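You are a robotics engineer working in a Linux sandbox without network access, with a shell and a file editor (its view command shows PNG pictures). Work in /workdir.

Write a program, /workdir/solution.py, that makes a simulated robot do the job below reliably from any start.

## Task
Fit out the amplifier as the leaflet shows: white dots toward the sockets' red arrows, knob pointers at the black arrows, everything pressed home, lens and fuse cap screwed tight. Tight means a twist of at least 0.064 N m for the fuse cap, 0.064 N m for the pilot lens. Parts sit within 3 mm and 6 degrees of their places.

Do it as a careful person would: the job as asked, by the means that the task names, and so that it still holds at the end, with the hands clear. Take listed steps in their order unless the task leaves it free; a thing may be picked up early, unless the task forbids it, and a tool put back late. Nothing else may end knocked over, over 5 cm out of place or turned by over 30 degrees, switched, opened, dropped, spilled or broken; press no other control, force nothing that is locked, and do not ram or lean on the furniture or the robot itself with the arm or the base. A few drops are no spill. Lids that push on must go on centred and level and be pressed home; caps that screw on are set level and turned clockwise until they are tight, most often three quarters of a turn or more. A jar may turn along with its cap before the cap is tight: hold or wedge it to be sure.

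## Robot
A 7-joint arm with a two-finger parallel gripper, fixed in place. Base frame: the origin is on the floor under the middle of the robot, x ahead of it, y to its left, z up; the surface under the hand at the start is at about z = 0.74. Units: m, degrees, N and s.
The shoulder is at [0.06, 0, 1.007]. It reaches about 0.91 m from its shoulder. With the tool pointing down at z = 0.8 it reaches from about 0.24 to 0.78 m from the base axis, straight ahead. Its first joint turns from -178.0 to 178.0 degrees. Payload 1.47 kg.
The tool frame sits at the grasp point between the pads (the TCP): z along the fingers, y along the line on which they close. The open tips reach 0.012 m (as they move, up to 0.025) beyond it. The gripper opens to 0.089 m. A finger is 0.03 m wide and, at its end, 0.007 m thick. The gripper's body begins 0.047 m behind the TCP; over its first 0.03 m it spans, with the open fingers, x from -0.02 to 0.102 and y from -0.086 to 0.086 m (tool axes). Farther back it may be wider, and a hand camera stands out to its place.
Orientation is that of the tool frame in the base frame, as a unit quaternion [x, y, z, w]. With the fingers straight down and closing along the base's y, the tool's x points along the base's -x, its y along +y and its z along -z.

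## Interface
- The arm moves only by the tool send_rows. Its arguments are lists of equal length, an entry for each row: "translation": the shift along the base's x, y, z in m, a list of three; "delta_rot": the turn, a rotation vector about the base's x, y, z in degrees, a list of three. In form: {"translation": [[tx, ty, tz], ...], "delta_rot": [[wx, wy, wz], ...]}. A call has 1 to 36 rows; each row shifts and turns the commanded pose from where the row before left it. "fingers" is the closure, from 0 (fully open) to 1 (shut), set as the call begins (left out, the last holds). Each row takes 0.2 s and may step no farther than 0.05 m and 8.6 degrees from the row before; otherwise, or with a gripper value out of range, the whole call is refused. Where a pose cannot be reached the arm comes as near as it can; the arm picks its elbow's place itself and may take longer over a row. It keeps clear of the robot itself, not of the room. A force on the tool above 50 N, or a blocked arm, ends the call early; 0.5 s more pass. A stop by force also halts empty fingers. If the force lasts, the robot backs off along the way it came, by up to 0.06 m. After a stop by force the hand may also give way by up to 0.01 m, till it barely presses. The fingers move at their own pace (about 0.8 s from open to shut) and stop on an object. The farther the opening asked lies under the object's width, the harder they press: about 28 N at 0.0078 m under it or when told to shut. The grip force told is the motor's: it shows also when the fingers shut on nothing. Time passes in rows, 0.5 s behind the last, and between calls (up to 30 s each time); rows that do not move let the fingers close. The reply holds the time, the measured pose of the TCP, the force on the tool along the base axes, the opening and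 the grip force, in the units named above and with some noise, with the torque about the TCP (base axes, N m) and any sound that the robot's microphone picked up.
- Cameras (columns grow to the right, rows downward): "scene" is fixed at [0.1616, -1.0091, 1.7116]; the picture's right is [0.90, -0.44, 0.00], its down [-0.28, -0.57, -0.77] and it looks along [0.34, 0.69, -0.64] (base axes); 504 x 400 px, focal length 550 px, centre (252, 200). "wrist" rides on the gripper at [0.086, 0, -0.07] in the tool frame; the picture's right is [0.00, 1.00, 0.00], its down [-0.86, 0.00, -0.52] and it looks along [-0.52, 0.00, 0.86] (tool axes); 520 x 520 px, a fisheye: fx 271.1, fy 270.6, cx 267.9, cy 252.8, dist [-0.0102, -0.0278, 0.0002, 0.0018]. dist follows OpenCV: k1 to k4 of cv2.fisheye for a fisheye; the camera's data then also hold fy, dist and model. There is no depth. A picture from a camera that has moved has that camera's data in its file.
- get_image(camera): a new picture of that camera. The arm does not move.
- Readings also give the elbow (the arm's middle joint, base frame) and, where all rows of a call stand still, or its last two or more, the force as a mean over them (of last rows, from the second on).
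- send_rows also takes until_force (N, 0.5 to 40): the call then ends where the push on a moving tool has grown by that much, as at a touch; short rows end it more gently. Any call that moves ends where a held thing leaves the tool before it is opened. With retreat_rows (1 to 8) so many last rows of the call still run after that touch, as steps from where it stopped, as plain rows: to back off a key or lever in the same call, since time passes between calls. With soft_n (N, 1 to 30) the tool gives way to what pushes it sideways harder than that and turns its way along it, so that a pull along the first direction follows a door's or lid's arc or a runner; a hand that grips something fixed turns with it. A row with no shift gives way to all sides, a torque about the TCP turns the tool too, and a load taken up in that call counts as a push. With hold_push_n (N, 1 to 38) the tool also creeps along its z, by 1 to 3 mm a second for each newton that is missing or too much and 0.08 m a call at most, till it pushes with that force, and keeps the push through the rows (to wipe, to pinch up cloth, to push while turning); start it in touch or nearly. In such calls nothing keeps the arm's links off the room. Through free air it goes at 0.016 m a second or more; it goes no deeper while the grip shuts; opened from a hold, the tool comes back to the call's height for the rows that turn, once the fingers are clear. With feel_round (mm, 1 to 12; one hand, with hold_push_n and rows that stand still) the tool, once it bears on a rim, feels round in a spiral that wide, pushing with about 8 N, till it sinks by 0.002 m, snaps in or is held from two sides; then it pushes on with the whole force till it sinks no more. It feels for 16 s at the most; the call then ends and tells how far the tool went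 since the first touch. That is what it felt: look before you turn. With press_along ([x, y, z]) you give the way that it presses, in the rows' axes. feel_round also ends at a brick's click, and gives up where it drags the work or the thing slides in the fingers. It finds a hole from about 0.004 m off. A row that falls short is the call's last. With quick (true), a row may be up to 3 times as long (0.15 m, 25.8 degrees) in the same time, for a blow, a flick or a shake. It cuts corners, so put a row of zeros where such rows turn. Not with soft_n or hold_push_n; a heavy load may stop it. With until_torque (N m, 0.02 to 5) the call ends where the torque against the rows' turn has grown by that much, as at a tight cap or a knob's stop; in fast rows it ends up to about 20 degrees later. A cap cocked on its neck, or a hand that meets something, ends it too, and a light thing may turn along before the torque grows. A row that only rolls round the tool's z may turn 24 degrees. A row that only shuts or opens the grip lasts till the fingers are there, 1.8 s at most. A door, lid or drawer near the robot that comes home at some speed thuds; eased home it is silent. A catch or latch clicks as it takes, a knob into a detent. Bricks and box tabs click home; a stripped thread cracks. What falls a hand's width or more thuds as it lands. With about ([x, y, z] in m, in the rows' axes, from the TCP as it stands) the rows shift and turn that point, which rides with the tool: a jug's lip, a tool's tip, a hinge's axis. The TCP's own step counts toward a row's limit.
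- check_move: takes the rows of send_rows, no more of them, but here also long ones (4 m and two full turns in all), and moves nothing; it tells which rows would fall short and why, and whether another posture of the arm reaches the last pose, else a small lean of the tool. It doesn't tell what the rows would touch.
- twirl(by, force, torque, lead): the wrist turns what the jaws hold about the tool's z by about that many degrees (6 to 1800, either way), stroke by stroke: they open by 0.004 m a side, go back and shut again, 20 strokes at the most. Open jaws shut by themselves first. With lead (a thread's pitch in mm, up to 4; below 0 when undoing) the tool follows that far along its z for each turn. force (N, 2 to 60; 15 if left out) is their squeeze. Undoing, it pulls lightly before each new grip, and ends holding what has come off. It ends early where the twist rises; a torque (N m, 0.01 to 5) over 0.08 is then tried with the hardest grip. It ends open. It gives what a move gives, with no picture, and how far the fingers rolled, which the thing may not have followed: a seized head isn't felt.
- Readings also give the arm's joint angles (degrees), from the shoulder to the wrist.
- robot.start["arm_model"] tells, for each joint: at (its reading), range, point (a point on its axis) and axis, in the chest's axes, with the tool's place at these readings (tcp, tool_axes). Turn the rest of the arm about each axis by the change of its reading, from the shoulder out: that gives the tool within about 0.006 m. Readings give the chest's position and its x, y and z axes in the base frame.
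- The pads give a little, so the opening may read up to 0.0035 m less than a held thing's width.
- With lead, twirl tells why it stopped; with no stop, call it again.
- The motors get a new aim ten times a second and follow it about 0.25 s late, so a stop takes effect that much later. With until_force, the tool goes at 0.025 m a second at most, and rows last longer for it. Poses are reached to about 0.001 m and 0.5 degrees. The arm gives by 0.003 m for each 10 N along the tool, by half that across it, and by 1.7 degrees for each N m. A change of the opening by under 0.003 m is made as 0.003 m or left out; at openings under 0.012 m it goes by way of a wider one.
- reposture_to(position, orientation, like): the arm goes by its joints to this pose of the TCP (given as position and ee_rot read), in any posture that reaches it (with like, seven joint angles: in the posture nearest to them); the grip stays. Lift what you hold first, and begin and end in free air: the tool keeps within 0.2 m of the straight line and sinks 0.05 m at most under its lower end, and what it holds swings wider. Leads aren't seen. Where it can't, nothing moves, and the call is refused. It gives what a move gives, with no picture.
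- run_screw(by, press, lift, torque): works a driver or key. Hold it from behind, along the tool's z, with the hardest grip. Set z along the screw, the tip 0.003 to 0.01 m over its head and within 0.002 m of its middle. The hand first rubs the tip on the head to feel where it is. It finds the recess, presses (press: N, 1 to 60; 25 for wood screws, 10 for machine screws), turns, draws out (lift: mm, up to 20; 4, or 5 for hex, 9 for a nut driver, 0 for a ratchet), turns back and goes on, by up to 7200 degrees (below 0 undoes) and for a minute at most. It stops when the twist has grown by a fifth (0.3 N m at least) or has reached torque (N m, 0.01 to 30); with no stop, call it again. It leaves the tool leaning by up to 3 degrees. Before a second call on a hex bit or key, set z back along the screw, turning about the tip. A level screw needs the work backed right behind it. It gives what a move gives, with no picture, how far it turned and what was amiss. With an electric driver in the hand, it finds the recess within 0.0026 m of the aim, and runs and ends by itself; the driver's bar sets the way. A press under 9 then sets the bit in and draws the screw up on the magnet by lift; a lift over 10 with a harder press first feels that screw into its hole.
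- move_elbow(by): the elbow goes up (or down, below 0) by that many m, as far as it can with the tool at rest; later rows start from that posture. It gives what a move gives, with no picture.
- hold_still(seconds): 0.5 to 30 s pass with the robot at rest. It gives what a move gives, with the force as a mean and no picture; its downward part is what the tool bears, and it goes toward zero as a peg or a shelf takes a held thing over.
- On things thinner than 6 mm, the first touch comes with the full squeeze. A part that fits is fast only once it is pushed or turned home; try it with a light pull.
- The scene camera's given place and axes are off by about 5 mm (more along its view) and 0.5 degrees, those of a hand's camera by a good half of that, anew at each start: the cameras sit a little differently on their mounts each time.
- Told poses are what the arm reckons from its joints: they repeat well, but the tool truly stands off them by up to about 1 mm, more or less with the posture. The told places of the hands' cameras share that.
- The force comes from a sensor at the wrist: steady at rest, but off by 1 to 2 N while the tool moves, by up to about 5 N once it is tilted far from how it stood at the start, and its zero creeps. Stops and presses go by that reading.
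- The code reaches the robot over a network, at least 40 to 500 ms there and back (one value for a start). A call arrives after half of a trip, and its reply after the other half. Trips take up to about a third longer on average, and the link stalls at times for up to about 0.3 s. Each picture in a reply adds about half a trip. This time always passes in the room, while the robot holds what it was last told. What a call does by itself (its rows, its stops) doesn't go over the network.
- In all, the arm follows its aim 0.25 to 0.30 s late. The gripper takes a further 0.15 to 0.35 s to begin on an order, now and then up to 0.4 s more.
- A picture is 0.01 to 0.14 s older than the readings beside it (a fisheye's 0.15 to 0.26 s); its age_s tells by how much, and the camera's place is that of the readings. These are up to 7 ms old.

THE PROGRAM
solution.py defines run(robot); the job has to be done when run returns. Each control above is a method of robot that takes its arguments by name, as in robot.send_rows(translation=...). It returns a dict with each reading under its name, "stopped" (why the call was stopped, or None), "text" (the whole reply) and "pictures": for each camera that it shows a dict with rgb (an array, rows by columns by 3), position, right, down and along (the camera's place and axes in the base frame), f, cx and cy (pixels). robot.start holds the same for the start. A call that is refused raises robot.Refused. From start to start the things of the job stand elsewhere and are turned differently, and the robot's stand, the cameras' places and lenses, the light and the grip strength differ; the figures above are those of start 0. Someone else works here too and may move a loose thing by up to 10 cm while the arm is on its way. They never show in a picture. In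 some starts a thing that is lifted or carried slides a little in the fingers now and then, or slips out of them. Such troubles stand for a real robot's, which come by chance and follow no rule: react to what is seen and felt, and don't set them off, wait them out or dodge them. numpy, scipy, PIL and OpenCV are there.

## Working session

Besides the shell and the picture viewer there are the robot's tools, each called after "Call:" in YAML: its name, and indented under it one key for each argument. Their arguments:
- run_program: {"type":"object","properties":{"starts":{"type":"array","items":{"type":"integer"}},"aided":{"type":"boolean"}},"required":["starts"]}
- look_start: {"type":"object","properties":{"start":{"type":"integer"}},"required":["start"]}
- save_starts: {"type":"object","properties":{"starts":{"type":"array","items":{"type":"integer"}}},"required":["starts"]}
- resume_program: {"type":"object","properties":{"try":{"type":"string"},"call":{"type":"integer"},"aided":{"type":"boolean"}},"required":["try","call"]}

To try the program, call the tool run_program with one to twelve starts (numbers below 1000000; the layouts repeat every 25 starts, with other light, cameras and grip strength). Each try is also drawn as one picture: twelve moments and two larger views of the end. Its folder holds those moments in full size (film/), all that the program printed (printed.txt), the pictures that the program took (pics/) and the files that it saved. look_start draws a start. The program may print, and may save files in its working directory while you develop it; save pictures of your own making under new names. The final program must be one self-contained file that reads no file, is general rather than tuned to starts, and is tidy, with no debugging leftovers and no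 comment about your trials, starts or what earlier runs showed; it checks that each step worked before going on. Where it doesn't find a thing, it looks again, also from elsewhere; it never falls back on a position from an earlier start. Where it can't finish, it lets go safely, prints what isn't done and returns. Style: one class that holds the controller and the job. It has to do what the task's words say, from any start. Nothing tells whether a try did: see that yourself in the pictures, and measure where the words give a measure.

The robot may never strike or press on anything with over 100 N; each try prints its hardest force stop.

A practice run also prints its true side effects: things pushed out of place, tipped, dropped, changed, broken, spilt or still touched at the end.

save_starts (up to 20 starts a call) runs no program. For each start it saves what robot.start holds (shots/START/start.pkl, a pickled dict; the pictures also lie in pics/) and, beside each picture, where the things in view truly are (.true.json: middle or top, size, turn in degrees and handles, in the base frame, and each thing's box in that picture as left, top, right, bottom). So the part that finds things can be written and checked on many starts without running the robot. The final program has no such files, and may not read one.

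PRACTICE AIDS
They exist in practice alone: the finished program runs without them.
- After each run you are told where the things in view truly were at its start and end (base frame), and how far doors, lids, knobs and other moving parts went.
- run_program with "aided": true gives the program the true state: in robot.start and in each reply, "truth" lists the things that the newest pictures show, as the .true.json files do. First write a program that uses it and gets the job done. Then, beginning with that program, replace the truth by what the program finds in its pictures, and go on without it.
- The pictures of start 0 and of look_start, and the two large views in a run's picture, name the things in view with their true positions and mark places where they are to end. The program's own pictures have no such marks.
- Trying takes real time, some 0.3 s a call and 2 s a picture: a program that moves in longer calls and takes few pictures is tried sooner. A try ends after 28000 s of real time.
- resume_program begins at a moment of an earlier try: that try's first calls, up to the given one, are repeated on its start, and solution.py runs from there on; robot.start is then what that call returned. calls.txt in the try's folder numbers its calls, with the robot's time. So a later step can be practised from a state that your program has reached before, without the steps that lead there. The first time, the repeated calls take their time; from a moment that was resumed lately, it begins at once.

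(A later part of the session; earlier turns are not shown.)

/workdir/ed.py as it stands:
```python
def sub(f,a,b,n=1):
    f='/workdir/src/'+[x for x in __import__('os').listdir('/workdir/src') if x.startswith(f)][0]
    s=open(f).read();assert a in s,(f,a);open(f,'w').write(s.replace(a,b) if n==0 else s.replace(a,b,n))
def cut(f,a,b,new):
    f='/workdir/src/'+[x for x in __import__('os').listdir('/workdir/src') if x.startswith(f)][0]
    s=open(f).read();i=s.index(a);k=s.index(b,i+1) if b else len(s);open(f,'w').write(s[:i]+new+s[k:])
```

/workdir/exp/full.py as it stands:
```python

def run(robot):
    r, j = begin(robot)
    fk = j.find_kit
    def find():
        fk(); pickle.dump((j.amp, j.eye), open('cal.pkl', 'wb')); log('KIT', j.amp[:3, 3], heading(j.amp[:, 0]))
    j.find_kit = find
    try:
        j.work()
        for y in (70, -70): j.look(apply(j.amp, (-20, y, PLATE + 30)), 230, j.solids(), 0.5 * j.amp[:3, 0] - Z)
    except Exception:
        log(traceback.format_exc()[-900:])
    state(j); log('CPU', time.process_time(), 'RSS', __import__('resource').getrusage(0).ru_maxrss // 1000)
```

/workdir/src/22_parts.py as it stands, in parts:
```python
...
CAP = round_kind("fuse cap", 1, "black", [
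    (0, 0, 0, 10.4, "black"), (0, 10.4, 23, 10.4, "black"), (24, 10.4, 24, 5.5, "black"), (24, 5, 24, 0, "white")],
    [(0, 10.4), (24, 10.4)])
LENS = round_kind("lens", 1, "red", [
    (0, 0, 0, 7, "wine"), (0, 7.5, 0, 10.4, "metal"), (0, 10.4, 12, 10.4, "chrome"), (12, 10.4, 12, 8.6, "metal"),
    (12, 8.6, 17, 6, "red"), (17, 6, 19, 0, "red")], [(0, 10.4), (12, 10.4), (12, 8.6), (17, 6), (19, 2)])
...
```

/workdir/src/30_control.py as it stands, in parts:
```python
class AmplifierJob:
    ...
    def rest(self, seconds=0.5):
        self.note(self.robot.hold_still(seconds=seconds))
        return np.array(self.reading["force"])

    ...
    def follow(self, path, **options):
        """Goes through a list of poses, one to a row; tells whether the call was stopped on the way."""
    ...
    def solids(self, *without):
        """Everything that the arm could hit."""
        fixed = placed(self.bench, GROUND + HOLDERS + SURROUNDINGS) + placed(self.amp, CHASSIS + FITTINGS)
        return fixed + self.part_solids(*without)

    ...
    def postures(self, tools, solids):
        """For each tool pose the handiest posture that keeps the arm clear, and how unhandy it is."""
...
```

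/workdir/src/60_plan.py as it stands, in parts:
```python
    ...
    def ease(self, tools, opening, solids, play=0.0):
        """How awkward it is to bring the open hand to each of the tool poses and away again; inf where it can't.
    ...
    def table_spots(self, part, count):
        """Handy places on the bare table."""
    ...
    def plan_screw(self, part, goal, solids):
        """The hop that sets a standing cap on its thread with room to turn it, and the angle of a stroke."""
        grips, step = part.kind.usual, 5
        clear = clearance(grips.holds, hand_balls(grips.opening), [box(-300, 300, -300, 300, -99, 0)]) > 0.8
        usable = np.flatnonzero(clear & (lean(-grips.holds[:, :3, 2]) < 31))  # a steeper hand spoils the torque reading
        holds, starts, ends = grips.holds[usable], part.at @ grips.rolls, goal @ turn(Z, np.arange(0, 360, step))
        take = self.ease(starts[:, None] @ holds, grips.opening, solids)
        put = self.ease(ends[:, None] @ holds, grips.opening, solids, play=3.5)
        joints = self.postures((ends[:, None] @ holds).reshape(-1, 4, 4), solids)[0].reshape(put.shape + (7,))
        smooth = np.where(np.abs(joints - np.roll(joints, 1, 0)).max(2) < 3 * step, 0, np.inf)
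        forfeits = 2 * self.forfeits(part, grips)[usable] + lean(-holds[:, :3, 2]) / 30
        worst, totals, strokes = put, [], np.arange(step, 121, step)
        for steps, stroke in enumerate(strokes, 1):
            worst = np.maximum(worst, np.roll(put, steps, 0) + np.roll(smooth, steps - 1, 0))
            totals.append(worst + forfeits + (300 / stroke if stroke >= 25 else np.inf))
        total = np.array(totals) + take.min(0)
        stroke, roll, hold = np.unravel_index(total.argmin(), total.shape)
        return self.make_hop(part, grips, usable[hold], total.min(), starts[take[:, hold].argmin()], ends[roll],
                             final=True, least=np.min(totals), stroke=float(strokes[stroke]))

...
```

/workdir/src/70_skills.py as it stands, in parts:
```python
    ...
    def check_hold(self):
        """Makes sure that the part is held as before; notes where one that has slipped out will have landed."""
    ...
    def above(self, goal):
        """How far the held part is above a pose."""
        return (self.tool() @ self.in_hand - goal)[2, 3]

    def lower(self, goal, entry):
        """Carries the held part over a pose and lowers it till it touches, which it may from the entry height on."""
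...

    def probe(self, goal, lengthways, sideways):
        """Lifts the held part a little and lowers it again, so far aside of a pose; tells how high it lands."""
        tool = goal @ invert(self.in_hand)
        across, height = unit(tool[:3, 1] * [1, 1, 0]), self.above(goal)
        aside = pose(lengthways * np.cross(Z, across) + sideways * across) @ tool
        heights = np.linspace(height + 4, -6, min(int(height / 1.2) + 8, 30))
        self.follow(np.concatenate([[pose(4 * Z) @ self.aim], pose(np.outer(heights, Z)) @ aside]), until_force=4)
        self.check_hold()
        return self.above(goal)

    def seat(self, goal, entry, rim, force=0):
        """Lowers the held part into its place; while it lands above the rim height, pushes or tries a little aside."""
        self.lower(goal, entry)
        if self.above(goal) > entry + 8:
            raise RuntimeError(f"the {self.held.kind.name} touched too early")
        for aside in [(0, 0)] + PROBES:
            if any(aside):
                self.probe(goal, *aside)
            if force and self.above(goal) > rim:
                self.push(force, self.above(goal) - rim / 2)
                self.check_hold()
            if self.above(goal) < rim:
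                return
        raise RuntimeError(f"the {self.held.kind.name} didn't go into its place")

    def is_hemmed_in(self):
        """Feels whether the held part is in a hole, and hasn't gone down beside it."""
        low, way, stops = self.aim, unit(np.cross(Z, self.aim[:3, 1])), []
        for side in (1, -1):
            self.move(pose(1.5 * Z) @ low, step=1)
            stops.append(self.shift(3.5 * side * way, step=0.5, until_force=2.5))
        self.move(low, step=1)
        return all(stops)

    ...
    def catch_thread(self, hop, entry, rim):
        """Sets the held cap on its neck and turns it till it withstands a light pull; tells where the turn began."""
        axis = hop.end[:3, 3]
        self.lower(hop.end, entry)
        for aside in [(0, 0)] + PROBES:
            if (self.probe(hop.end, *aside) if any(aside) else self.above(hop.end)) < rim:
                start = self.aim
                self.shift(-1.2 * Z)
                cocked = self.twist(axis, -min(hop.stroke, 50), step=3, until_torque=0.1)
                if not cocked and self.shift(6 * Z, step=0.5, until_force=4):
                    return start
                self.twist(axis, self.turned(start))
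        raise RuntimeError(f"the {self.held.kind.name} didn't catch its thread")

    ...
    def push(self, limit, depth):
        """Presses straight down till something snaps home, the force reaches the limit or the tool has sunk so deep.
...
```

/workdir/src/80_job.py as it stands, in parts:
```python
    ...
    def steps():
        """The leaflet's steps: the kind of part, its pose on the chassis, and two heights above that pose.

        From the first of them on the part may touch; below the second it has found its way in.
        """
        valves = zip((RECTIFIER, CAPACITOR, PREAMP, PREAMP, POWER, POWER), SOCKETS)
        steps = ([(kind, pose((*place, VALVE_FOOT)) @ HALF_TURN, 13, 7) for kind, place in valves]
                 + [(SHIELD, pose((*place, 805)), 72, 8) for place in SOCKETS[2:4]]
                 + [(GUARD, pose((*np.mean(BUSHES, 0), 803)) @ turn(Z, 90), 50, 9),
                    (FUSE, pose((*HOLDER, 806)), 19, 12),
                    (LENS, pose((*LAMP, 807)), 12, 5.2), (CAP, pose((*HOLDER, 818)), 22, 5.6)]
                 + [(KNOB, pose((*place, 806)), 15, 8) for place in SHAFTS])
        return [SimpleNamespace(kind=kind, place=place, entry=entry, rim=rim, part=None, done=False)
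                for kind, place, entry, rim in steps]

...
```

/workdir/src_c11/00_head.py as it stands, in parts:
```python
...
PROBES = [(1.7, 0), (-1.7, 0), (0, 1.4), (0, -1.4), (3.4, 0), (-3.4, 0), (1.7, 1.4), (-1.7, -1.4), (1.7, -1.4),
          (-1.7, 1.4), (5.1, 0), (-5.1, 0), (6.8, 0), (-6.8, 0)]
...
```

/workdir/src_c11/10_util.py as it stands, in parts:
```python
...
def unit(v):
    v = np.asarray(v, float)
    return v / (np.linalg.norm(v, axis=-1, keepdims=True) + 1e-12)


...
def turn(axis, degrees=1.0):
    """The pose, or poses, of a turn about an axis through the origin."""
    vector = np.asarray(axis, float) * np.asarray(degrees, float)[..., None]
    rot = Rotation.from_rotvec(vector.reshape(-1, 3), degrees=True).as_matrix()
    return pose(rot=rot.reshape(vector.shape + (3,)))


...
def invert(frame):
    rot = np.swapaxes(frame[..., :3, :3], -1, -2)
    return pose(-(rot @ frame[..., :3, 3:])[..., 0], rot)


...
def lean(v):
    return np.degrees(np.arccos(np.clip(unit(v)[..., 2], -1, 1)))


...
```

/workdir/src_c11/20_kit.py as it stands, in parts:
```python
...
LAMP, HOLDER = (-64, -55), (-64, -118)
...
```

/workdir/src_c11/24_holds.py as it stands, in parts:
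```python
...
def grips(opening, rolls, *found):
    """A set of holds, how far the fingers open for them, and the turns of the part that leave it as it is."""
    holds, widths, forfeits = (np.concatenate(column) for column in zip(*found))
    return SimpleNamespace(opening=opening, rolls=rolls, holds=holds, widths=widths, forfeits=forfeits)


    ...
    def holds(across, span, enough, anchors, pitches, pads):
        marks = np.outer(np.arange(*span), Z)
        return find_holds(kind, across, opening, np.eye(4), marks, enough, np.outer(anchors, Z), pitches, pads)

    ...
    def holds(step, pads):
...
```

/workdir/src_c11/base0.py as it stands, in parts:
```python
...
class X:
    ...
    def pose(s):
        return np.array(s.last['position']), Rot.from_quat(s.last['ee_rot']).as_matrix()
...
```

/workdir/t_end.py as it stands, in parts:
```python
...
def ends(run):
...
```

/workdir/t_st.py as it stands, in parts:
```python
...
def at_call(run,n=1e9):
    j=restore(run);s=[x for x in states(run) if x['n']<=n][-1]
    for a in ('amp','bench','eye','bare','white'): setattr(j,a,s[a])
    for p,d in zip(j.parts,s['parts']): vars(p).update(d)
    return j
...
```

```bash
cd /workdir && cat t_st.py t_plan.py src/dev.py s.sh r.sh build.sh && cat runs/037_start39/printed.txt | tail -30 && grep -E "^[<>!MTP]" runs/037_start137/log.txt | head -80
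```

```text
from off import *
def states(run):
    S=[]
    with open(run+'/state.pkl','rb') as g:
        while True:
            try: S.append(pickle.load(g))
            except EOFError: return S
def at_call(run,n=1e9):
    j=restore(run);s=[x for x in states(run) if x['n']<=n][-1]
    for a in ('amp','bench','eye','bare','white'): setattr(j,a,s[a])
    for p,d in zip(j.parts,s['parts']): vars(p).update(d)
    return j
def last_views(run,j,n=1e9,k=2):
    return [view_of(j,x) for x in load_views(run) if x[0]<=n][-k:]
if __name__=='__main__':
    ims=[]
    for a in sys.argv[1].split(','):
        r,n=a.split(':');run='runs/'+r;j=at_call(run,int(n))
        for v in last_views(run,j,int(n),int(sys.argv[2]) if len(sys.argv)>2 else 1):
            im=label(v.rgb,'%s #%d'%(r[4:],v.n))
            for p in j.parts:
                if p.at is not None and not p.fitted:
                    for q in project(v,apply(p.at,p.kind.skin)): cv2.circle(im,(int(q[0]),int(q[1])),0,(0,255,0),-1)
            ims.append(im[:440])
    save(tile(ims,3))
from t_st import *
def sim(j,tag):
    t0=time.time();o=[];txt=[]
    def take(hop):
        p=hop.part;h=hop.hold;esc=not any((h==x).all() for x in p.kind.usual.holds)
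        txt.append('%s%s%.1f/%d>%d%s'%('' if p is cur else '['+p.kind.name[:3]+']','ESC'*esc,hop.cost,lean(-(hop.start@h)[:3,2]),lean(-(hop.end@h)[:3,2]),'s%d'%hop.stroke if hasattr(hop,'stroke') else ''));j.held=p;return True
    def set_down(at):
        k=j.held.kind
        if k in (KNOB,CAP,LENS):
            c=middle(k,at)*[1,1,0];c=c+j.ground(c)*Z
            at=pose(c) if lean(at[:3,2])<30 else pose(c)@resting(k,turn(Z,heading(at[:3,2]))@turn(Y,90))
        j.held.at=at
    def nudge(p):
        tool,sh=j.plan_nudge(p,j.solids(p))
        if tool is None: return False
        p.nudges.append((middle(p.kind,p.at),unit(sh)))
        roll=abs(unit(sh)@p.at[:3,2])<.3;txt.append(('' if p is cur else '['+p.kind.name[:3]+']')+('ROLL' if roll else 'PUSH'));p.at=pose(sh/2 if roll else sh-6*unit(sh))@p.at;return True
    j.take,j.set_down,j.nudge=take,set_down,nudge
    j.examine=lambda p:[0];j.find_dot=lambda p:True;j.pointer_in=lambda v,a:np.random.rand()*360
    done=[p.kind for p in j.parts if p.fitted]
    for k,pl in [(s.kind,s.place) for s in j.steps()[:LAST]]:
        if k in done: done.remove(k);continue
        cur=[p for p in j.parts if p.kind is k and not p.fitted][0];txt.clear()
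        if cur.at is None: txt.append('missing')
        else:
            try: j.fetch(cur,j.amp@pl)
            except RuntimeError as e: txt.append('!!'+str(e)+str(apply(invert(j.amp),middle(k,cur.at)).round()))
        cur.at=j.amp@pl;cur.fitted=True;o.append(k.name[:3]+' '+' '.join(txt))
    print(tag,'%.0fs'%(time.time()-t0),' | '.join(o),flush=True)
def job_of(s):
    if ':' in s:
        r,n=s.split(':');j=at_call('runs/'+r,int(n))
    else:
        j=restore(f'runs/012_start{s}');j.bare=pickle.load(open(f'tmp/bare{s}.pkl','rb'))
        for p,at in zip(j.parts,pickle.load(open(f'tmp/sur{s}.pkl','rb'))): p.at=at
    for p in j.parts: p.nudges,p.failed,p.doubts=[],[],[]
    return j
if __name__=='__main__':
    LAST=int(sys.argv[2]) if len(sys.argv)>2 else 99
    for s in sys.argv[1].split(','): sim(job_of(s),s)

import pickle, time, os, traceback
np.set_printoptions(precision=1, suppress=True, linewidth=200)
cv2.setNumThreads(1)
def log(*a):
    with open('log.txt', 'a') as f: print(*a, file=f)
SKIP = ('clock', 'position', 'ee_rot', 'force', 'moment', 'grip_width', 'finger_force', 'joint angles', 'elbow', 'chest position', 'chest axes', "joints allow a turn about the tool's z of")
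class Proxy:
    def __init__(s, robot):
        s.r = robot; s.start = robot.start; s.Refused = robot.Refused; s.n = 0; s.pics = 0; s.truth = robot.start.get('truth'); s.last = robot.start; s.job = None; s.known = {}
        pickle.dump(dict(robot.start), open('start.pkl', 'wb'))
    def __getattr__(s, name):
        f = getattr(s.r, name)
        def call(**k):
            try: o = f(**k)
            except s.Refused as e:
                log('   REFUSED', name, str(e)[:200]); raise
            s.n += 1
            if o.get('truth'): s.truth = o['truth']
            if name == 'get_image':
                with open('views.pkl', 'ab') as g: pickle.dump((s.n, dict(o), {a: b for a, b in s.last.items() if a != 'pictures'}), g)
                log('   #%d pic%d %s' % (s.n, s.pics, k['camera'])); s.pics += 1
                for t in o.get('truth') or []:
                    c = 1000 * np.array(t['centre']); old = s.known.setdefault(t['name'], [])
                    if any(np.linalg.norm(c - x) < 2.5 for x in old): continue
                    if s.pics > 11 and t['name'] in list(TRUE.values()) + ['amplifier chassis']: log('MOVED', t['name'], K(s.job, c), 'tilt', t.get('tilt'), 'yaw', t.get('yaw'), 'call', s.n)
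                    old.append(c)
                return o
            if 'position' in o: s.last = o
            extra = [x[:140] for x in o['text'].split('\n') if x.split(':')[0] not in SKIP and not x.startswith('mean force')]
            if name != 'hold_still' and 'position' in o:
                p = 1000 * np.array(o['position'])
                if s.job is not None and s.job.amp is not None: p = apply(invert(s.job.amp), p)
                opts = {a: (round(b, 3) if isinstance(b, float) else b) for a, b in k.items() if a not in ('translation', 'delta_rot', 'position', 'orientation', 'like')}
                if name == 'reposture_to':
                    log('   #%d t%.0f swing K%s q%s dq%.0f' % (s.n, o['clock'], p.round(), np.round(o['joint angles']).astype(int), np.abs(np.array(o['joint angles']) - k['like']).max()), extra or '')
                else:
                    log('   #%d t%.0f %s K%s F%s w%.1f/%.0f' % (s.n, o['clock'], name[:5], p, np.array(o['force']), 1000 * o['grip_width'], o['finger_force']), opts or '', extra or '')
            return o
        return call

TRUE = {'capacitor': 'plug-in capacitor', 'rectifier': 'rectifier valve', 'preamp valve': 'preamp valve', 'power valve': 'power valve', 'shield': 'valve shield', 'guard': 'valve guard', 'fuse cap': 'fuse cap', 'lens': 'pilot lens', 'knob': 'pointer knob', 'fuse': 'cartridge fuse'}
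def K(j, p): return apply(invert(j.amp), p)
def truth_of(j, kind, c):
    T = [t for t in (j.robot.truth or []) if t['name'] == TRUE[kind.name] or (kind is FUSE and 'cartridge' in t['name'])]
    if not T: return ''
    t = min(T, key=lambda t: np.linalg.norm(1000 * np.array(t['centre']) - c))
    return 'TRUE d%s tilt %s yaw %s ft %s' % (1000 * np.array(t['centre']) - c, t.get('tilt'), t.get('yaw'), t.get('foot_top_z'))
def state(j):
    with open('state.pkl', 'ab') as g:
        pickle.dump(dict(n=j.robot.n, amp=j.amp, bench=j.bench, eye=j.eye, bare=j.bare, white=j.white, parts=[{a: b for a, b in vars(p).items() if a != 'kind'} for p in j.parts]), g)
def load_state(j, path, n):
    with open(path, 'rb') as g:
        while True:
            try: s = pickle.load(g)
            except EOFError: break
            if s['n'] <= n: best = s
    for a in ('amp', 'bench', 'eye', 'bare', 'white'): setattr(j, a, best[a])
    for p, d in zip(j.parts, best['parts']): vars(p).update(d)
def show(j, x):
    if isinstance(x, SimpleNamespace):
        if hasattr(x, 'kind'): return x.kind.name
        if hasattr(x, 'cost'): return x.part.kind.name[:5] + ' hop(%.1f/%.1f %s)' % (x.cost, getattr(x, 'least', 0), 'final' if x.final else 'rest')
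        return '.'
    if callable(x): return '.'
    if isinstance(x, np.ndarray): return str(K(j, x[:3, 3])) if x.shape == (4, 4) else (str(x) if x.size < 5 else '.')
    if isinstance(x, (float, np.floating)): return '%.2f' % x
    if isinstance(x, (list, tuple)): return '.'
    return str(x)
def traced(name):
    f = getattr(AmplifierJob, name)
    def g(j, *a, **k):
        t = time.process_time()
        if name in ('put_in', 'screw_on', 'take', 'survey', 'recover', 'nudge', 'make_room', 'reopen', 'align'): log('>', name, *[show(j, x) for x in a], 'call', j.robot.n); state(j)
        try: o = f(j, *a, **k)
        except RuntimeError as e:
            log('!', name, e); raise
        if name == 'travel': return o
        extra = ''
        p = a[0] if a and hasattr(a[0], 'kind') else None
        if name in ('locate', 'find_dot') and p.at is not None:
            extra = 'K%s tilt %.0f head %.1f q%.2f ' % (K(j, middle(p.kind, p.at)), lean(p.at[:3, 2]), heading(p.at[:3, 0]), getattr(p, 'quality', 0)) + truth_of(j, p.kind, middle(p.kind, p.at))
        if name == 'mark_error': log('POINTER', o, truth_of(j, p.kind, p.at[:3, 3])); return o
        if name == 'tighten': log('STROKE %.0f %.3f' % (j.turned(a[1]), o - a[3]), j.reading['force']); j.firm = o if o - a[3] > TIGHT else None; return o
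        if name == 'torque':
            if getattr(j, 'firm', None) is not None: log('TIGHT %.3f' % (j.firm - o)); j.firm = None
            return o
        if name in ('seat', 'lower') and j.held: extra = 'above %.1f' % j.above(a[0])
        if name == 'press': extra = str(j.heard)
        if name == 'plan_nudge': log('< plan_nudge', show(j, o[0]), o[1]); return o
        if name in ('put_in', 'screw_on', 'take', 'recover', 'nudge', 'make_room', 'reopen', 'align'): return o
        if name == 'dot_in': extra = '%s from %.0f' % (o[0] and round(float(o[0]), 1), o[1])
        if name.startswith('plan_'):
            h = o.hold; p = o.part; extra = 'lean %d>%d end K%s' % (lean(-(o.start @ h)[:3, 2]), lean(-(o.end @ h)[:3, 2]), K(j, middle(p.kind, o.end)).round()) + ' pitch %d %s' % (lean(-h[:3, 2]), getattr(o, 'stroke', ''))
        if name == 'check_chassis': extra = '%s %.2f' % (j.amp[:3, 3], heading(j.amp[:, 0]))
        if name == 'survey': extra = ' '.join('%s%s%.2f' % (q.kind.name[:3], None if q.at is None else K(j, middle(q.kind, q.at))[:2].round().astype(int), q.quality) for q in j.parts if not q.fitted)
        log('<', name, '' if o is None or name == 'dot_in' else show(j, o), extra, 'cpu%.0f' % (time.process_time() - t) if time.process_time() - t > 2 else '')
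        if name in ('locate', 'survey', 'find_dot', 'press'): state(j)
        return o
    setattr(AmplifierJob, name, g)
for _n in vars(AmplifierJob).copy():
    if _n in 'reconsider put_in screw_on reopen align mark_error tighten torque travel recover nudge make_room drive plan_nudge take press survey locate find_dot confirm dot_in plan_hop plan_escape lay_aside plan_fit check_chassis lower seat end_is_closed plan_screw'.split(): traced(_n)
def begin(robot):
    r = Proxy(robot); j = AmplifierJob(r); r.job = j
    return r, j
def one(j, kind): return [p for p in j.parts if p.kind is kind and not p.fitted][0]
def check(j, p):
    j.look(middle(p.kind, p.at), 170, j.solids(), j.amp[:3, 0] - Z); log('END', p.kind.name, truth_of(j, p.kind, middle(p.kind, p.at)))
# s.sh run: troubles only
for r in "$@"; do echo "== $r: $(cat runs/$r/printed.txt | tr '\n' '|' | cut -c1-700)"; grep -E "^(!|TIGHT|CPU|> nudge|> make_room|Trace|[A-Za-z]*Error)|heard: (pop|crash|thud|crack)|REFUSED|out of reach|left the tool|blocked" runs/$r/log.txt | cut -c1-150 | uniq | head -40; done
# r.sh run from to: log between call numbers, without swings and pictures
awk -v a=$2 -v b=$3 '{if (match($0,/^   #[0-9]+/)) n=substr($0,5,RLENGTH-4)+0} n>=a && n<=b' runs/$1/log.txt | grep -v " pic[0-9]" | sed -e 's/the force on the tool changed by as much as was asked[^"]*/F/' -e 's/send_ //' -e "s/'stops so far[^']*'//" -e 's/  */ /g' -e "s/{'until_force': \([0-9.]*\)}/u\1/" -e "s/{'fingers': \([0-9.]*\)}/g/" -e 's/\["stopped in row \([0-9]*\): F"\]/S\1/' | grep -v "${4:-swing K}" | cut -c1-${5:-170}
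#!/bin/sh
# build.sh [experiment file]: without one, the clean program
if [ -n "$1" ]; then cat src/[0-8]*.py src/dev.py "$1" > solution.py; else cat src/[0-9]*.py > solution.py; fi
python3 -m py_compile solution.py && wc -l solution.py
< press -0.77 set() 
> survey . call 23
< survey . gua[ 136 -321]0.86 cap[135 225]0.71 pre[ 60 300]0.67 pre[137 162]0.85 rec[155 -49]0.70 shi[118 327]0.79 shi[ 48 373]0.78 kno[ -5 191]0.86 kno[-69 363]0.86 kno[-118  228]0.78 pow[  60 -225]0.69 pow[ -10 -186]0.71 fus[ -64 -275]0.68 len[ -76 -312]0.68 fus[ -75 -210]0.00 cpu22
< check_chassis  [564.9 -21.    0.3] -0.13 
> put_in guard [ -8. -73. 803.] 50 9 call 48
< locate . K[ 136.5 -319.7  770.1] tilt 91 head -61.9 q0.95 TRUE d[-0.7 -0.  -0.4] tilt 90 yaw -61.0 ft [0.748, 0.792] cpu4
< plan_hop guard hop(9.8/0.0 rest) lean 14>75 end K[-195. -165.  808.] pitch 90  cpu8
> take guard hop(9.8/0.0 rest) call 55
< confirm True  
< lower  above 0.3 
MOVED valve guard [-193.5 -165.5  806.7] tilt 89 yaw -150.0 call 74
< locate . K[-192.3 -165.7  806.3] tilt 88 head -150.5 q0.85 TRUE d[-1.2  0.2  0.3] tilt 89 yaw -150.0 ft [0.738, 0.876] 
< plan_hop guard hop(4.0/0.0 final) lean 73>15 end K[ -8. -73. 853.] pitch 15  cpu9
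> take guard hop(4.0/0.0 final) call 77
< confirm True  
< lower  above 52.0 
! seat the guard didn't go into its place
! put_in the guard didn't go into its place
> recover call 200
< lower  above -1.5 
MOVED valve guard [-207.5 -174.5  789.7] tilt 180 yaw 29.0 call 216
< check_chassis  [565.1 -19.6   0.3] -0.15 
> put_in guard [ -8. -73. 803.] 50 9 call 216
< locate . K[-208.3 -176.7  790.8] tilt 180 head 29.1 q0.85 TRUE d[ 0.6  0.8 -1.1] tilt 180 yaw 29.0 ft [0.74, 0.841] cpu3
< plan_hop guard hop(10.4/0.0 rest) lean 59>30 end K[-195. -316.  808.] pitch 119  cpu8
> take guard hop(10.4/0.0 rest) call 223
< confirm True  
< lower  above 0.1 
MOVED valve guard [-194.3 -314.9  806.7] tilt 89 yaw -120.0 call 241
< locate . K[-194.  -314.9  806.3] tilt 88 head -119.5 q0.92 TRUE d[-0.4  0.   0.4] tilt 89 yaw -120.0 ft [0.738, 0.876] 
< plan_hop guard hop(3.1/0.0 final) lean 73>15 end K[ -8. -73. 853.] pitch 15  cpu9
> take guard hop(3.1/0.0 final) call 244
< confirm True  
< lower  above 1.7 
< seat  above 1.7 
< press 1.30 {'snap'} 
MOVED valve guard [ -8.  -72.4 854.7] tilt 0 yaw -90.0 call 273
< check_chassis  [565.  -19.5   0.3] -0.11 
< locate . K[ -74.5 -312.8  757.5] tilt 0 head -60.7 q0.61 TRUE d[ 0.1  1.1 -0.8] tilt 0 yaw -90.0 ft [0.748, 0.767] 
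< plan_screw lens hop(14.7/12.9 final) lean 15>15 end K[-64. -55. 816.] pitch 15 40.0 
> take lens hop(14.7/12.9 final) call 279
< confirm True  
< lower  above 5.2 
P first [0.1 0.3 5.2] 40.0
P 0.0 0.0 [ 0.  -0.4  5.5] [0.3 0.  0. ] > [-0.9 -0.   2. ] [-0.7  0.2 -1.1]
P 1.0 0.0 [-0.3  0.7  5.5] [0.1 0.  0. ] > [-0.5 -0.1  1.8] [-1.2  1.2  1.6]
P 0.5 0.9 [ 1.6 -1.4  6.9] [0.3 0.  0.4] > [ 1.  -0.7  6.8] [ 0.5  0.  -0.2]
P -0.5 0.9 [-0.5 -0.2  4.7] [0.1 0.3 0.1] > [-0.7  0.1  1.9] [0.7 0.4 0.8]
P -1.0 0.0 [-0.9  0.   2.3] [0.1 0.5 0.1] > [-0.9  0.   2.3] [0.1 0.5 0.1]
P -0.5 -0.9 [-0.1 -0.2  5.2] [0.1 0.2 0.1] > [-1.  -0.2  2.4] [0.8 0.2 0.7]
P 0.5 -0.9 [-0.2  0.5  6. ] [-0.1  0.1  0.6] > [-0.9  0.   2.2] [-0.8 -2.2  1. ]
P 2.0 0.0 [1.8 1.3 7.3] [0.3 0.  0.6] > [2.2 0.8 7.3] [0.1 0.2 0.8]
P 1.4 1.4 [ 2.3 -1.1  7.2] [0.  0.1 0.6] > [ 1.8 -0.6  7.1] [0.1 0.2 0.6]
P 0.0 2.0 [ 0.7 -2.   7.2] [0.2 0.2 0.7] > [-0.7 -0.5  5.1] [0.4 0.4 0.6]
P -1.4 1.4 [-1.2 -1.6  6.3] [0.  0.4 0.6] > [-1.  -0.1  2.2] [ 1.1 -0.1  1. ]
P -2.0 0.0 [-1.2  0.   2.5] [1.1 0.3 0.9] > [-1.2  0.   2.5] [1.1 0.3 0.9]
P -1.4 -1.4 [-1.2 -0.1  2.4] [ 2.5 -1.4  0.4] > [-1.2 -0.1  2.4] [ 2.5 -1.4  0.4]
P -0.0 -2.0 [-1.4  1.   6.5] [ 0.9 -1.6  0.5] > [-1.6  0.7  5.8] [ 1.  -2.9  1.4]
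P 1.4 -1.4 [0.6 2.6 7.5] [ 0.  -0.1  0.7] > [-0.1  3.4  7.6] [0.2 0.  0.5]
MOVED valve shield [ 50.2 373.6 763.7] tilt 82 yaw 21.0 call 376
MOVED pilot lens [-62.9 -51.7 862.7] tilt 1 yaw -144.0 call 376
```

```bash
cd /workdir && sh r.sh 037_start137 77 110 XXX 200 | head -60; cat exp/l1.py; cat runs/037_start39/log.txt | grep -E "^[<>!MTP]" | tail -12
```

```text
< locate . K[-192.3 -165.7 806.3] tilt 88 head -150.5 q0.85 TRUE d[-1.2 0.2 0.3] tilt 89 yaw -150.0 ft [0.738, 0.876] 
< plan_hop guard hop(4.0/0.0 final) lean 73>15 end K[ -8. -73. 853.] pitch 15 cpu9
> take guard hop(4.0/0.0 final) call 77
 #78 t162 swing K[-138. -154. 1079.] q[-11 -18 0 121 -27 77 -95] dq0 
 #79 t165 swing K[-263. -206. 935.] q[-72 -3 -12 148 61 88 33] dq12 
 #80 t167 swing K[-263. -205. 864.] q[-81 10 -2 147 64 83 22] dq2 
< confirm True 
 #83 t171 K[-220.8 -181.8 849.6] F[ 0.1 -0.3 0.1] w60.0/0 u7 
 #84 t173 K[-220.9 -181.9 849.7] F[ 0.2 -0.5 0.2] w43.9/23 g 
 #85 t175 K[-221.4 -181.9 889.8] F[ 0.1 -0.3 -0.8] w43.9/23 u15 
 #86 t176 swing K[-218. -198. 937.] q[-75 -8 1 151 70 81 26] dq1 
 #87 t181 swing K[ -8. -115. 966.] q[ -23 12 2 102 14 72 -116] dq2 
 #88 t182 K[ -8. -115.5 941.8] F[ 0.1 -0.5 0.2] w43.9/22 u5 
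 #89 t184 K[ -8.3 -116.3 940.1] F[ 0.2 -1.5 0.1] w43.9/23 u4 S4
< lower above 52.0 
 #91 t187 K[ -8.6 -116.4 940.1] F[ 0.5 -2.8 3.4] w43.9/23 
 #92 t188 K[ -8.9 -117.2 938.8] F[ 1.1 -3.2 4.4] w43.9/23 
 #93 t190 K[ -9.3 -118.3 937.1] F[ 1.7 -4. 5.6] w43.9/23 
 #94 t191 K[ -9.8 -119.2 934.9] F[ 1.6 -4.7 6.3] w43.9/23 
 #95 t193 K[ -10.1 -120.8 932.7] F[ 1.4 -5. 7.4] w43.9/23 
 #96 t194 K[ -10.4 -121. 932.5] F[ 1.4 -4.5 9.5] w43.9/23 
 #97 t195 K[ -9.9 -121.4 932.3] F[ 0.4 -3.9 11.6] w43.9/23 
 #98 t197 K[ -9.8 -121. 932.4] F[ 1.3 -2.5 0.8] w43.9/23 
 #99 t198 K[ -9.2 -117.5 936.6] F[ 0.2 -0.2 -0.3] w43.9/22 u4 S3
 #101 t201 K[ -10.2 -118.2 934.9] F[ 0.2 -0.5 0.3] w43.9/22 
 #102 t202 K[ -11. -118.8 933.2] F[ 0.3 -2.4 2.7] w43.9/22 
 #103 t204 K[ -11.2 -119.3 932.8] F[-0.1 -2.2 6.7] w43.9/22 
 #104 t205 K[ -11.1 -120. 932.7] F[-0.9 -2.1 10. ] w43.9/22 
 #105 t206 K[ -11.2 -119.7 932.8] F[ 0.2 -0.6 0.9] w43.9/22 
 #106 t208 K[ -8.1 -118.8 934.1] F[-0.5 -1.7 0.6] w43.9/22 u4 S7
 #108 t211 K[ -8.6 -118.9 933.9] F[-0.6 -2.7 3.8] w43.9/23 
 #109 t213 K[ -9.1 -119.1 933.4] F[-0.5 -3.8 5.3] w43.9/23 
 #110 t214 K[ -9. -119.3 933.1] F[-1. -3.6 8.2] w43.9/22 

def run(robot):
    r, j = begin(robot)
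    try:
        j.find_kit(); pickle.dump((j.amp, j.eye), open('cal.pkl', 'wb')); j.first_look()
        steps = j.steps()
        j.carry_out([s for s in steps if s.kind is GUARD][0])
        j.check_chassis()
        s = [s for s in steps if s.kind is LENS][0]
        hop = j.fetch(one(j, LENS), j.amp @ s.place)
        j.lower(hop.end, s.entry)
        def where():
            return (invert(j.amp) @ j.tool() @ j.in_hand)[:3, 3] - (*LAMP, 807)
        log('P first', where(), hop.stroke)
        for a, b in [(0, 0)] + [(r_ * np.cos(t), r_ * np.sin(t)) for r_, n in ((1.0, 6), (2.0, 8)) for t in np.arange(n) * 2 * np.pi / n]:
            j.shift(4 * Z, step=2)
            j.probe(hop.end, a, b); w = where(); f = np.array(j.reading['force'])
            if j.above(hop.end) > 3.5:
                j.push(8, j.above(hop.end) - 2.5)
            log('P %.1f %.1f' % (a, b), w, f, '>', where(), np.array(j.reading['force']))
        j.shift(40 * Z, step=4)
        j.snap()
    except Exception:
        log(traceback.format_exc()[-900:])
< locate . K[ 11.4 434.1 806. ] tilt 88 head -24.5 q0.77 TRUE d[-0.6 -0.4  0.9] tilt 89 yaw 153.0 ft [0.738, 0.876] cpu3
< plan_hop guard hop(4.7/0.0 final) lean 58>30 end K[ -8. -73. 854.] pitch 30  cpu4
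> take guard hop(4.7/0.0 final) call 79
< confirm True  
< lower  above 1.9 
< seat  above 1.9 
< press 1.10 {'snap'} 
MOVED valve guard [ -8.5 -72.5 855. ] tilt 0 yaw 90.0 call 114
< check_chassis  [634.6  20.3   0. ] -179.94 
< locate . K[ -38.9 -345.3  757.5] tilt 0 head 164.0 q0.68 TRUE d[ 0.8  0.4 -0.5] tilt 0 yaw 133.0 ft [0.748, 0.767] 
< plan_screw lens hop(inf/inf final) lean 0>0 end K[-64. -55. 816.] pitch 0 5.0 
Traceback (most recent call last):
```

```bash
cd /workdir && cat > tmp/e1.py <<'EOF'
import sys; sys.path.insert(0,'/workdir')
from ed import *
cut('60',"""        holds, starts, ends = grips.holds[usable]""","""        smooth = np.where""",
"""        holds, starts, ends = grips.holds[usable], part.at @ grips.rolls, goal @ turn(Z, np.arange(0, 360, step))
        take, tools = self.ease(starts[:, None] @ holds, grips.opening, solids), ends[:, None] @ holds
        put = np.minimum(self.ease(tools, grips.opening, solids, play=3.5), self.ease(tools, grips.opening, solids) + 5)
        joints = self.postures(tools.reshape(-1, 4, 4), solids)[0].reshape(put.shape + (7,))
""")
cut('70',"    def probe(","    def is_hemmed_in",
'''    def probe(self, goal, lengthways, sideways):
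        """Lifts the held part a little and lowers it again, so far aside of a pose."""
        tool = goal @ invert(self.in_hand)
        across, height = unit(tool[:3, 1] * [1, 1, 0]), self.above(goal)
        aside = pose(lengthways * np.cross(Z, across) + sideways * across) @ tool
        heights = np.linspace(height + 4, -6, min(int(height / 1.2) + 8, 30))
        self.follow(np.concatenate([[pose(4 * Z) @ self.aim], pose(np.outer(heights, Z)) @ aside]), until_force=4)
        self.check_hold()

    def landings(self, goal, entry, rim, force):
        """Lowers the held part onto its place, then again and again a little aside; yields how high it comes to rest.

        Where it lands above the rim height, it is pushed with that force, to slide down a chamfer.
        """
        self.lower(goal, entry)
        if self.above(goal) > entry + 8:
            raise RuntimeError(f"the {self.held.kind.name} touched too early")
        for aside in [(0, 0)] + PROBES:
            if any(aside):
                self.probe(goal, *aside)
            if force and self.above(goal) > rim:
                self.push(force, self.above(goal) - rim / 2)
                self.check_hold()
            yield self.above(goal)

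    def seat(self, goal, entry, rim, force=0):
        """Brings the held part into its place, below the rim height."""
        if not any(height < rim for height in self.landings(goal, entry, rim, force)):
            raise RuntimeError(f"the {self.held.kind.name} didn't go into its place")

''')
sub('70',"""        self.lower(hop.end, entry)
        for aside in [(0, 0)] + PROBES:
            if (self.probe(hop.end, *aside) if any(aside) else self.above(hop.end)) < rim:
""","""        for height in self.landings(hop.end, entry, rim - 1.2, 8):
            if height < rim:
""")
sub('80',"turn(Z, 90), 50, 9)","turn(Z, 90), 40, 9)")
EOF
python tmp/e1.py && sh build.sh exp/full.py && for r in runs/036_*; do grep -A4 -E "^> take (fuse cap|lens).*final" $r/log.txt >/dev/null; awk '/^> screw_on/{k=$3 $4} /^< lower/{if(k) printf "%s:%s ", substr(k,1,5), $4} /^> put_in/{k=""}' $r/log.txt; echo; done
cat > tmp/n4.py <<'EOF'
from t_st import *
for run,n in (('037_start39',121),('037_start137',279)):
    j=at_call('runs/'+run,n)
    for p in j.parts:
        for a,b in (('misses',0),):
            if not hasattr(p,a): setattr(p,a,b)
    for kind,place in ((LENS,(*LAMP,807)),(CAP,(*HOLDER,818))):
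        p=[q for q in j.parts if q.kind is kind][0]
        if lean(p.at[:3,2])>8: p.at=pose(j.table_spots(p,3)[0][:3,3])
        t=time.time();hop=j.plan_screw(p,j.amp@pose(place),j.solids(p))
        print(run,kind.name,hop.cost,hop.least,hop.stroke,lean(-hop.hold[:3,2]),time.time()-t)
        p.at=j.amp@pose(place)
EOF
PYTHONPATH=.:$PYTHONPATH python tmp/n4.py
```

```text
2253 solution.py
lens[:-2.3 lens[:6.1 fusec:3.6 
lens[:2.1 fusec:3.5 
lens[:-2.7 lens[:-2.0 lens[:0.7 lens[:5.1 fusec:3.4 
lens[:0.0 lens[:5.2 fusec:3.1 
lens[:1.8 lens[:4.4 fusec:4.4 
lens[:0.1 lens[:5.2 fusec:3.7 
lens[:5.5 lens[:-0.1 lens[:5.3 lens[:-0.2 lens[:5.2 lens[:-0.1 lens[:5.4 fusec:3.1 
lens[:0.1 lens[:5.7 fusec:6.2 
lens[:5.4 fusec:4.0 

lens[:6.4 fusec:0.2 fusec:3.3 
lens[:4.6 fusec:3.2 
037_start39 lens 19.66832831323738 18.736787124989572 30.0 8.103207011311657e-05 0.1329188346862793
037_start39 fuse cap 12.315875998705577 11.940633160161537 35.0 8.103207011311657e-05 0.6949357986450195
037_start137 lens 15.013196053224505 13.092371733256856 40.0 15.000000000213818 0.15936756134033203
037_start137 fuse cap 8.445638027790048 6.9164373025084425 60.0 15.000000000213818 1.02168607711792
```

```bash
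cd /workdir && rm -rf src_c12 && cp -r src src_c12
```

```text
(no output)
```

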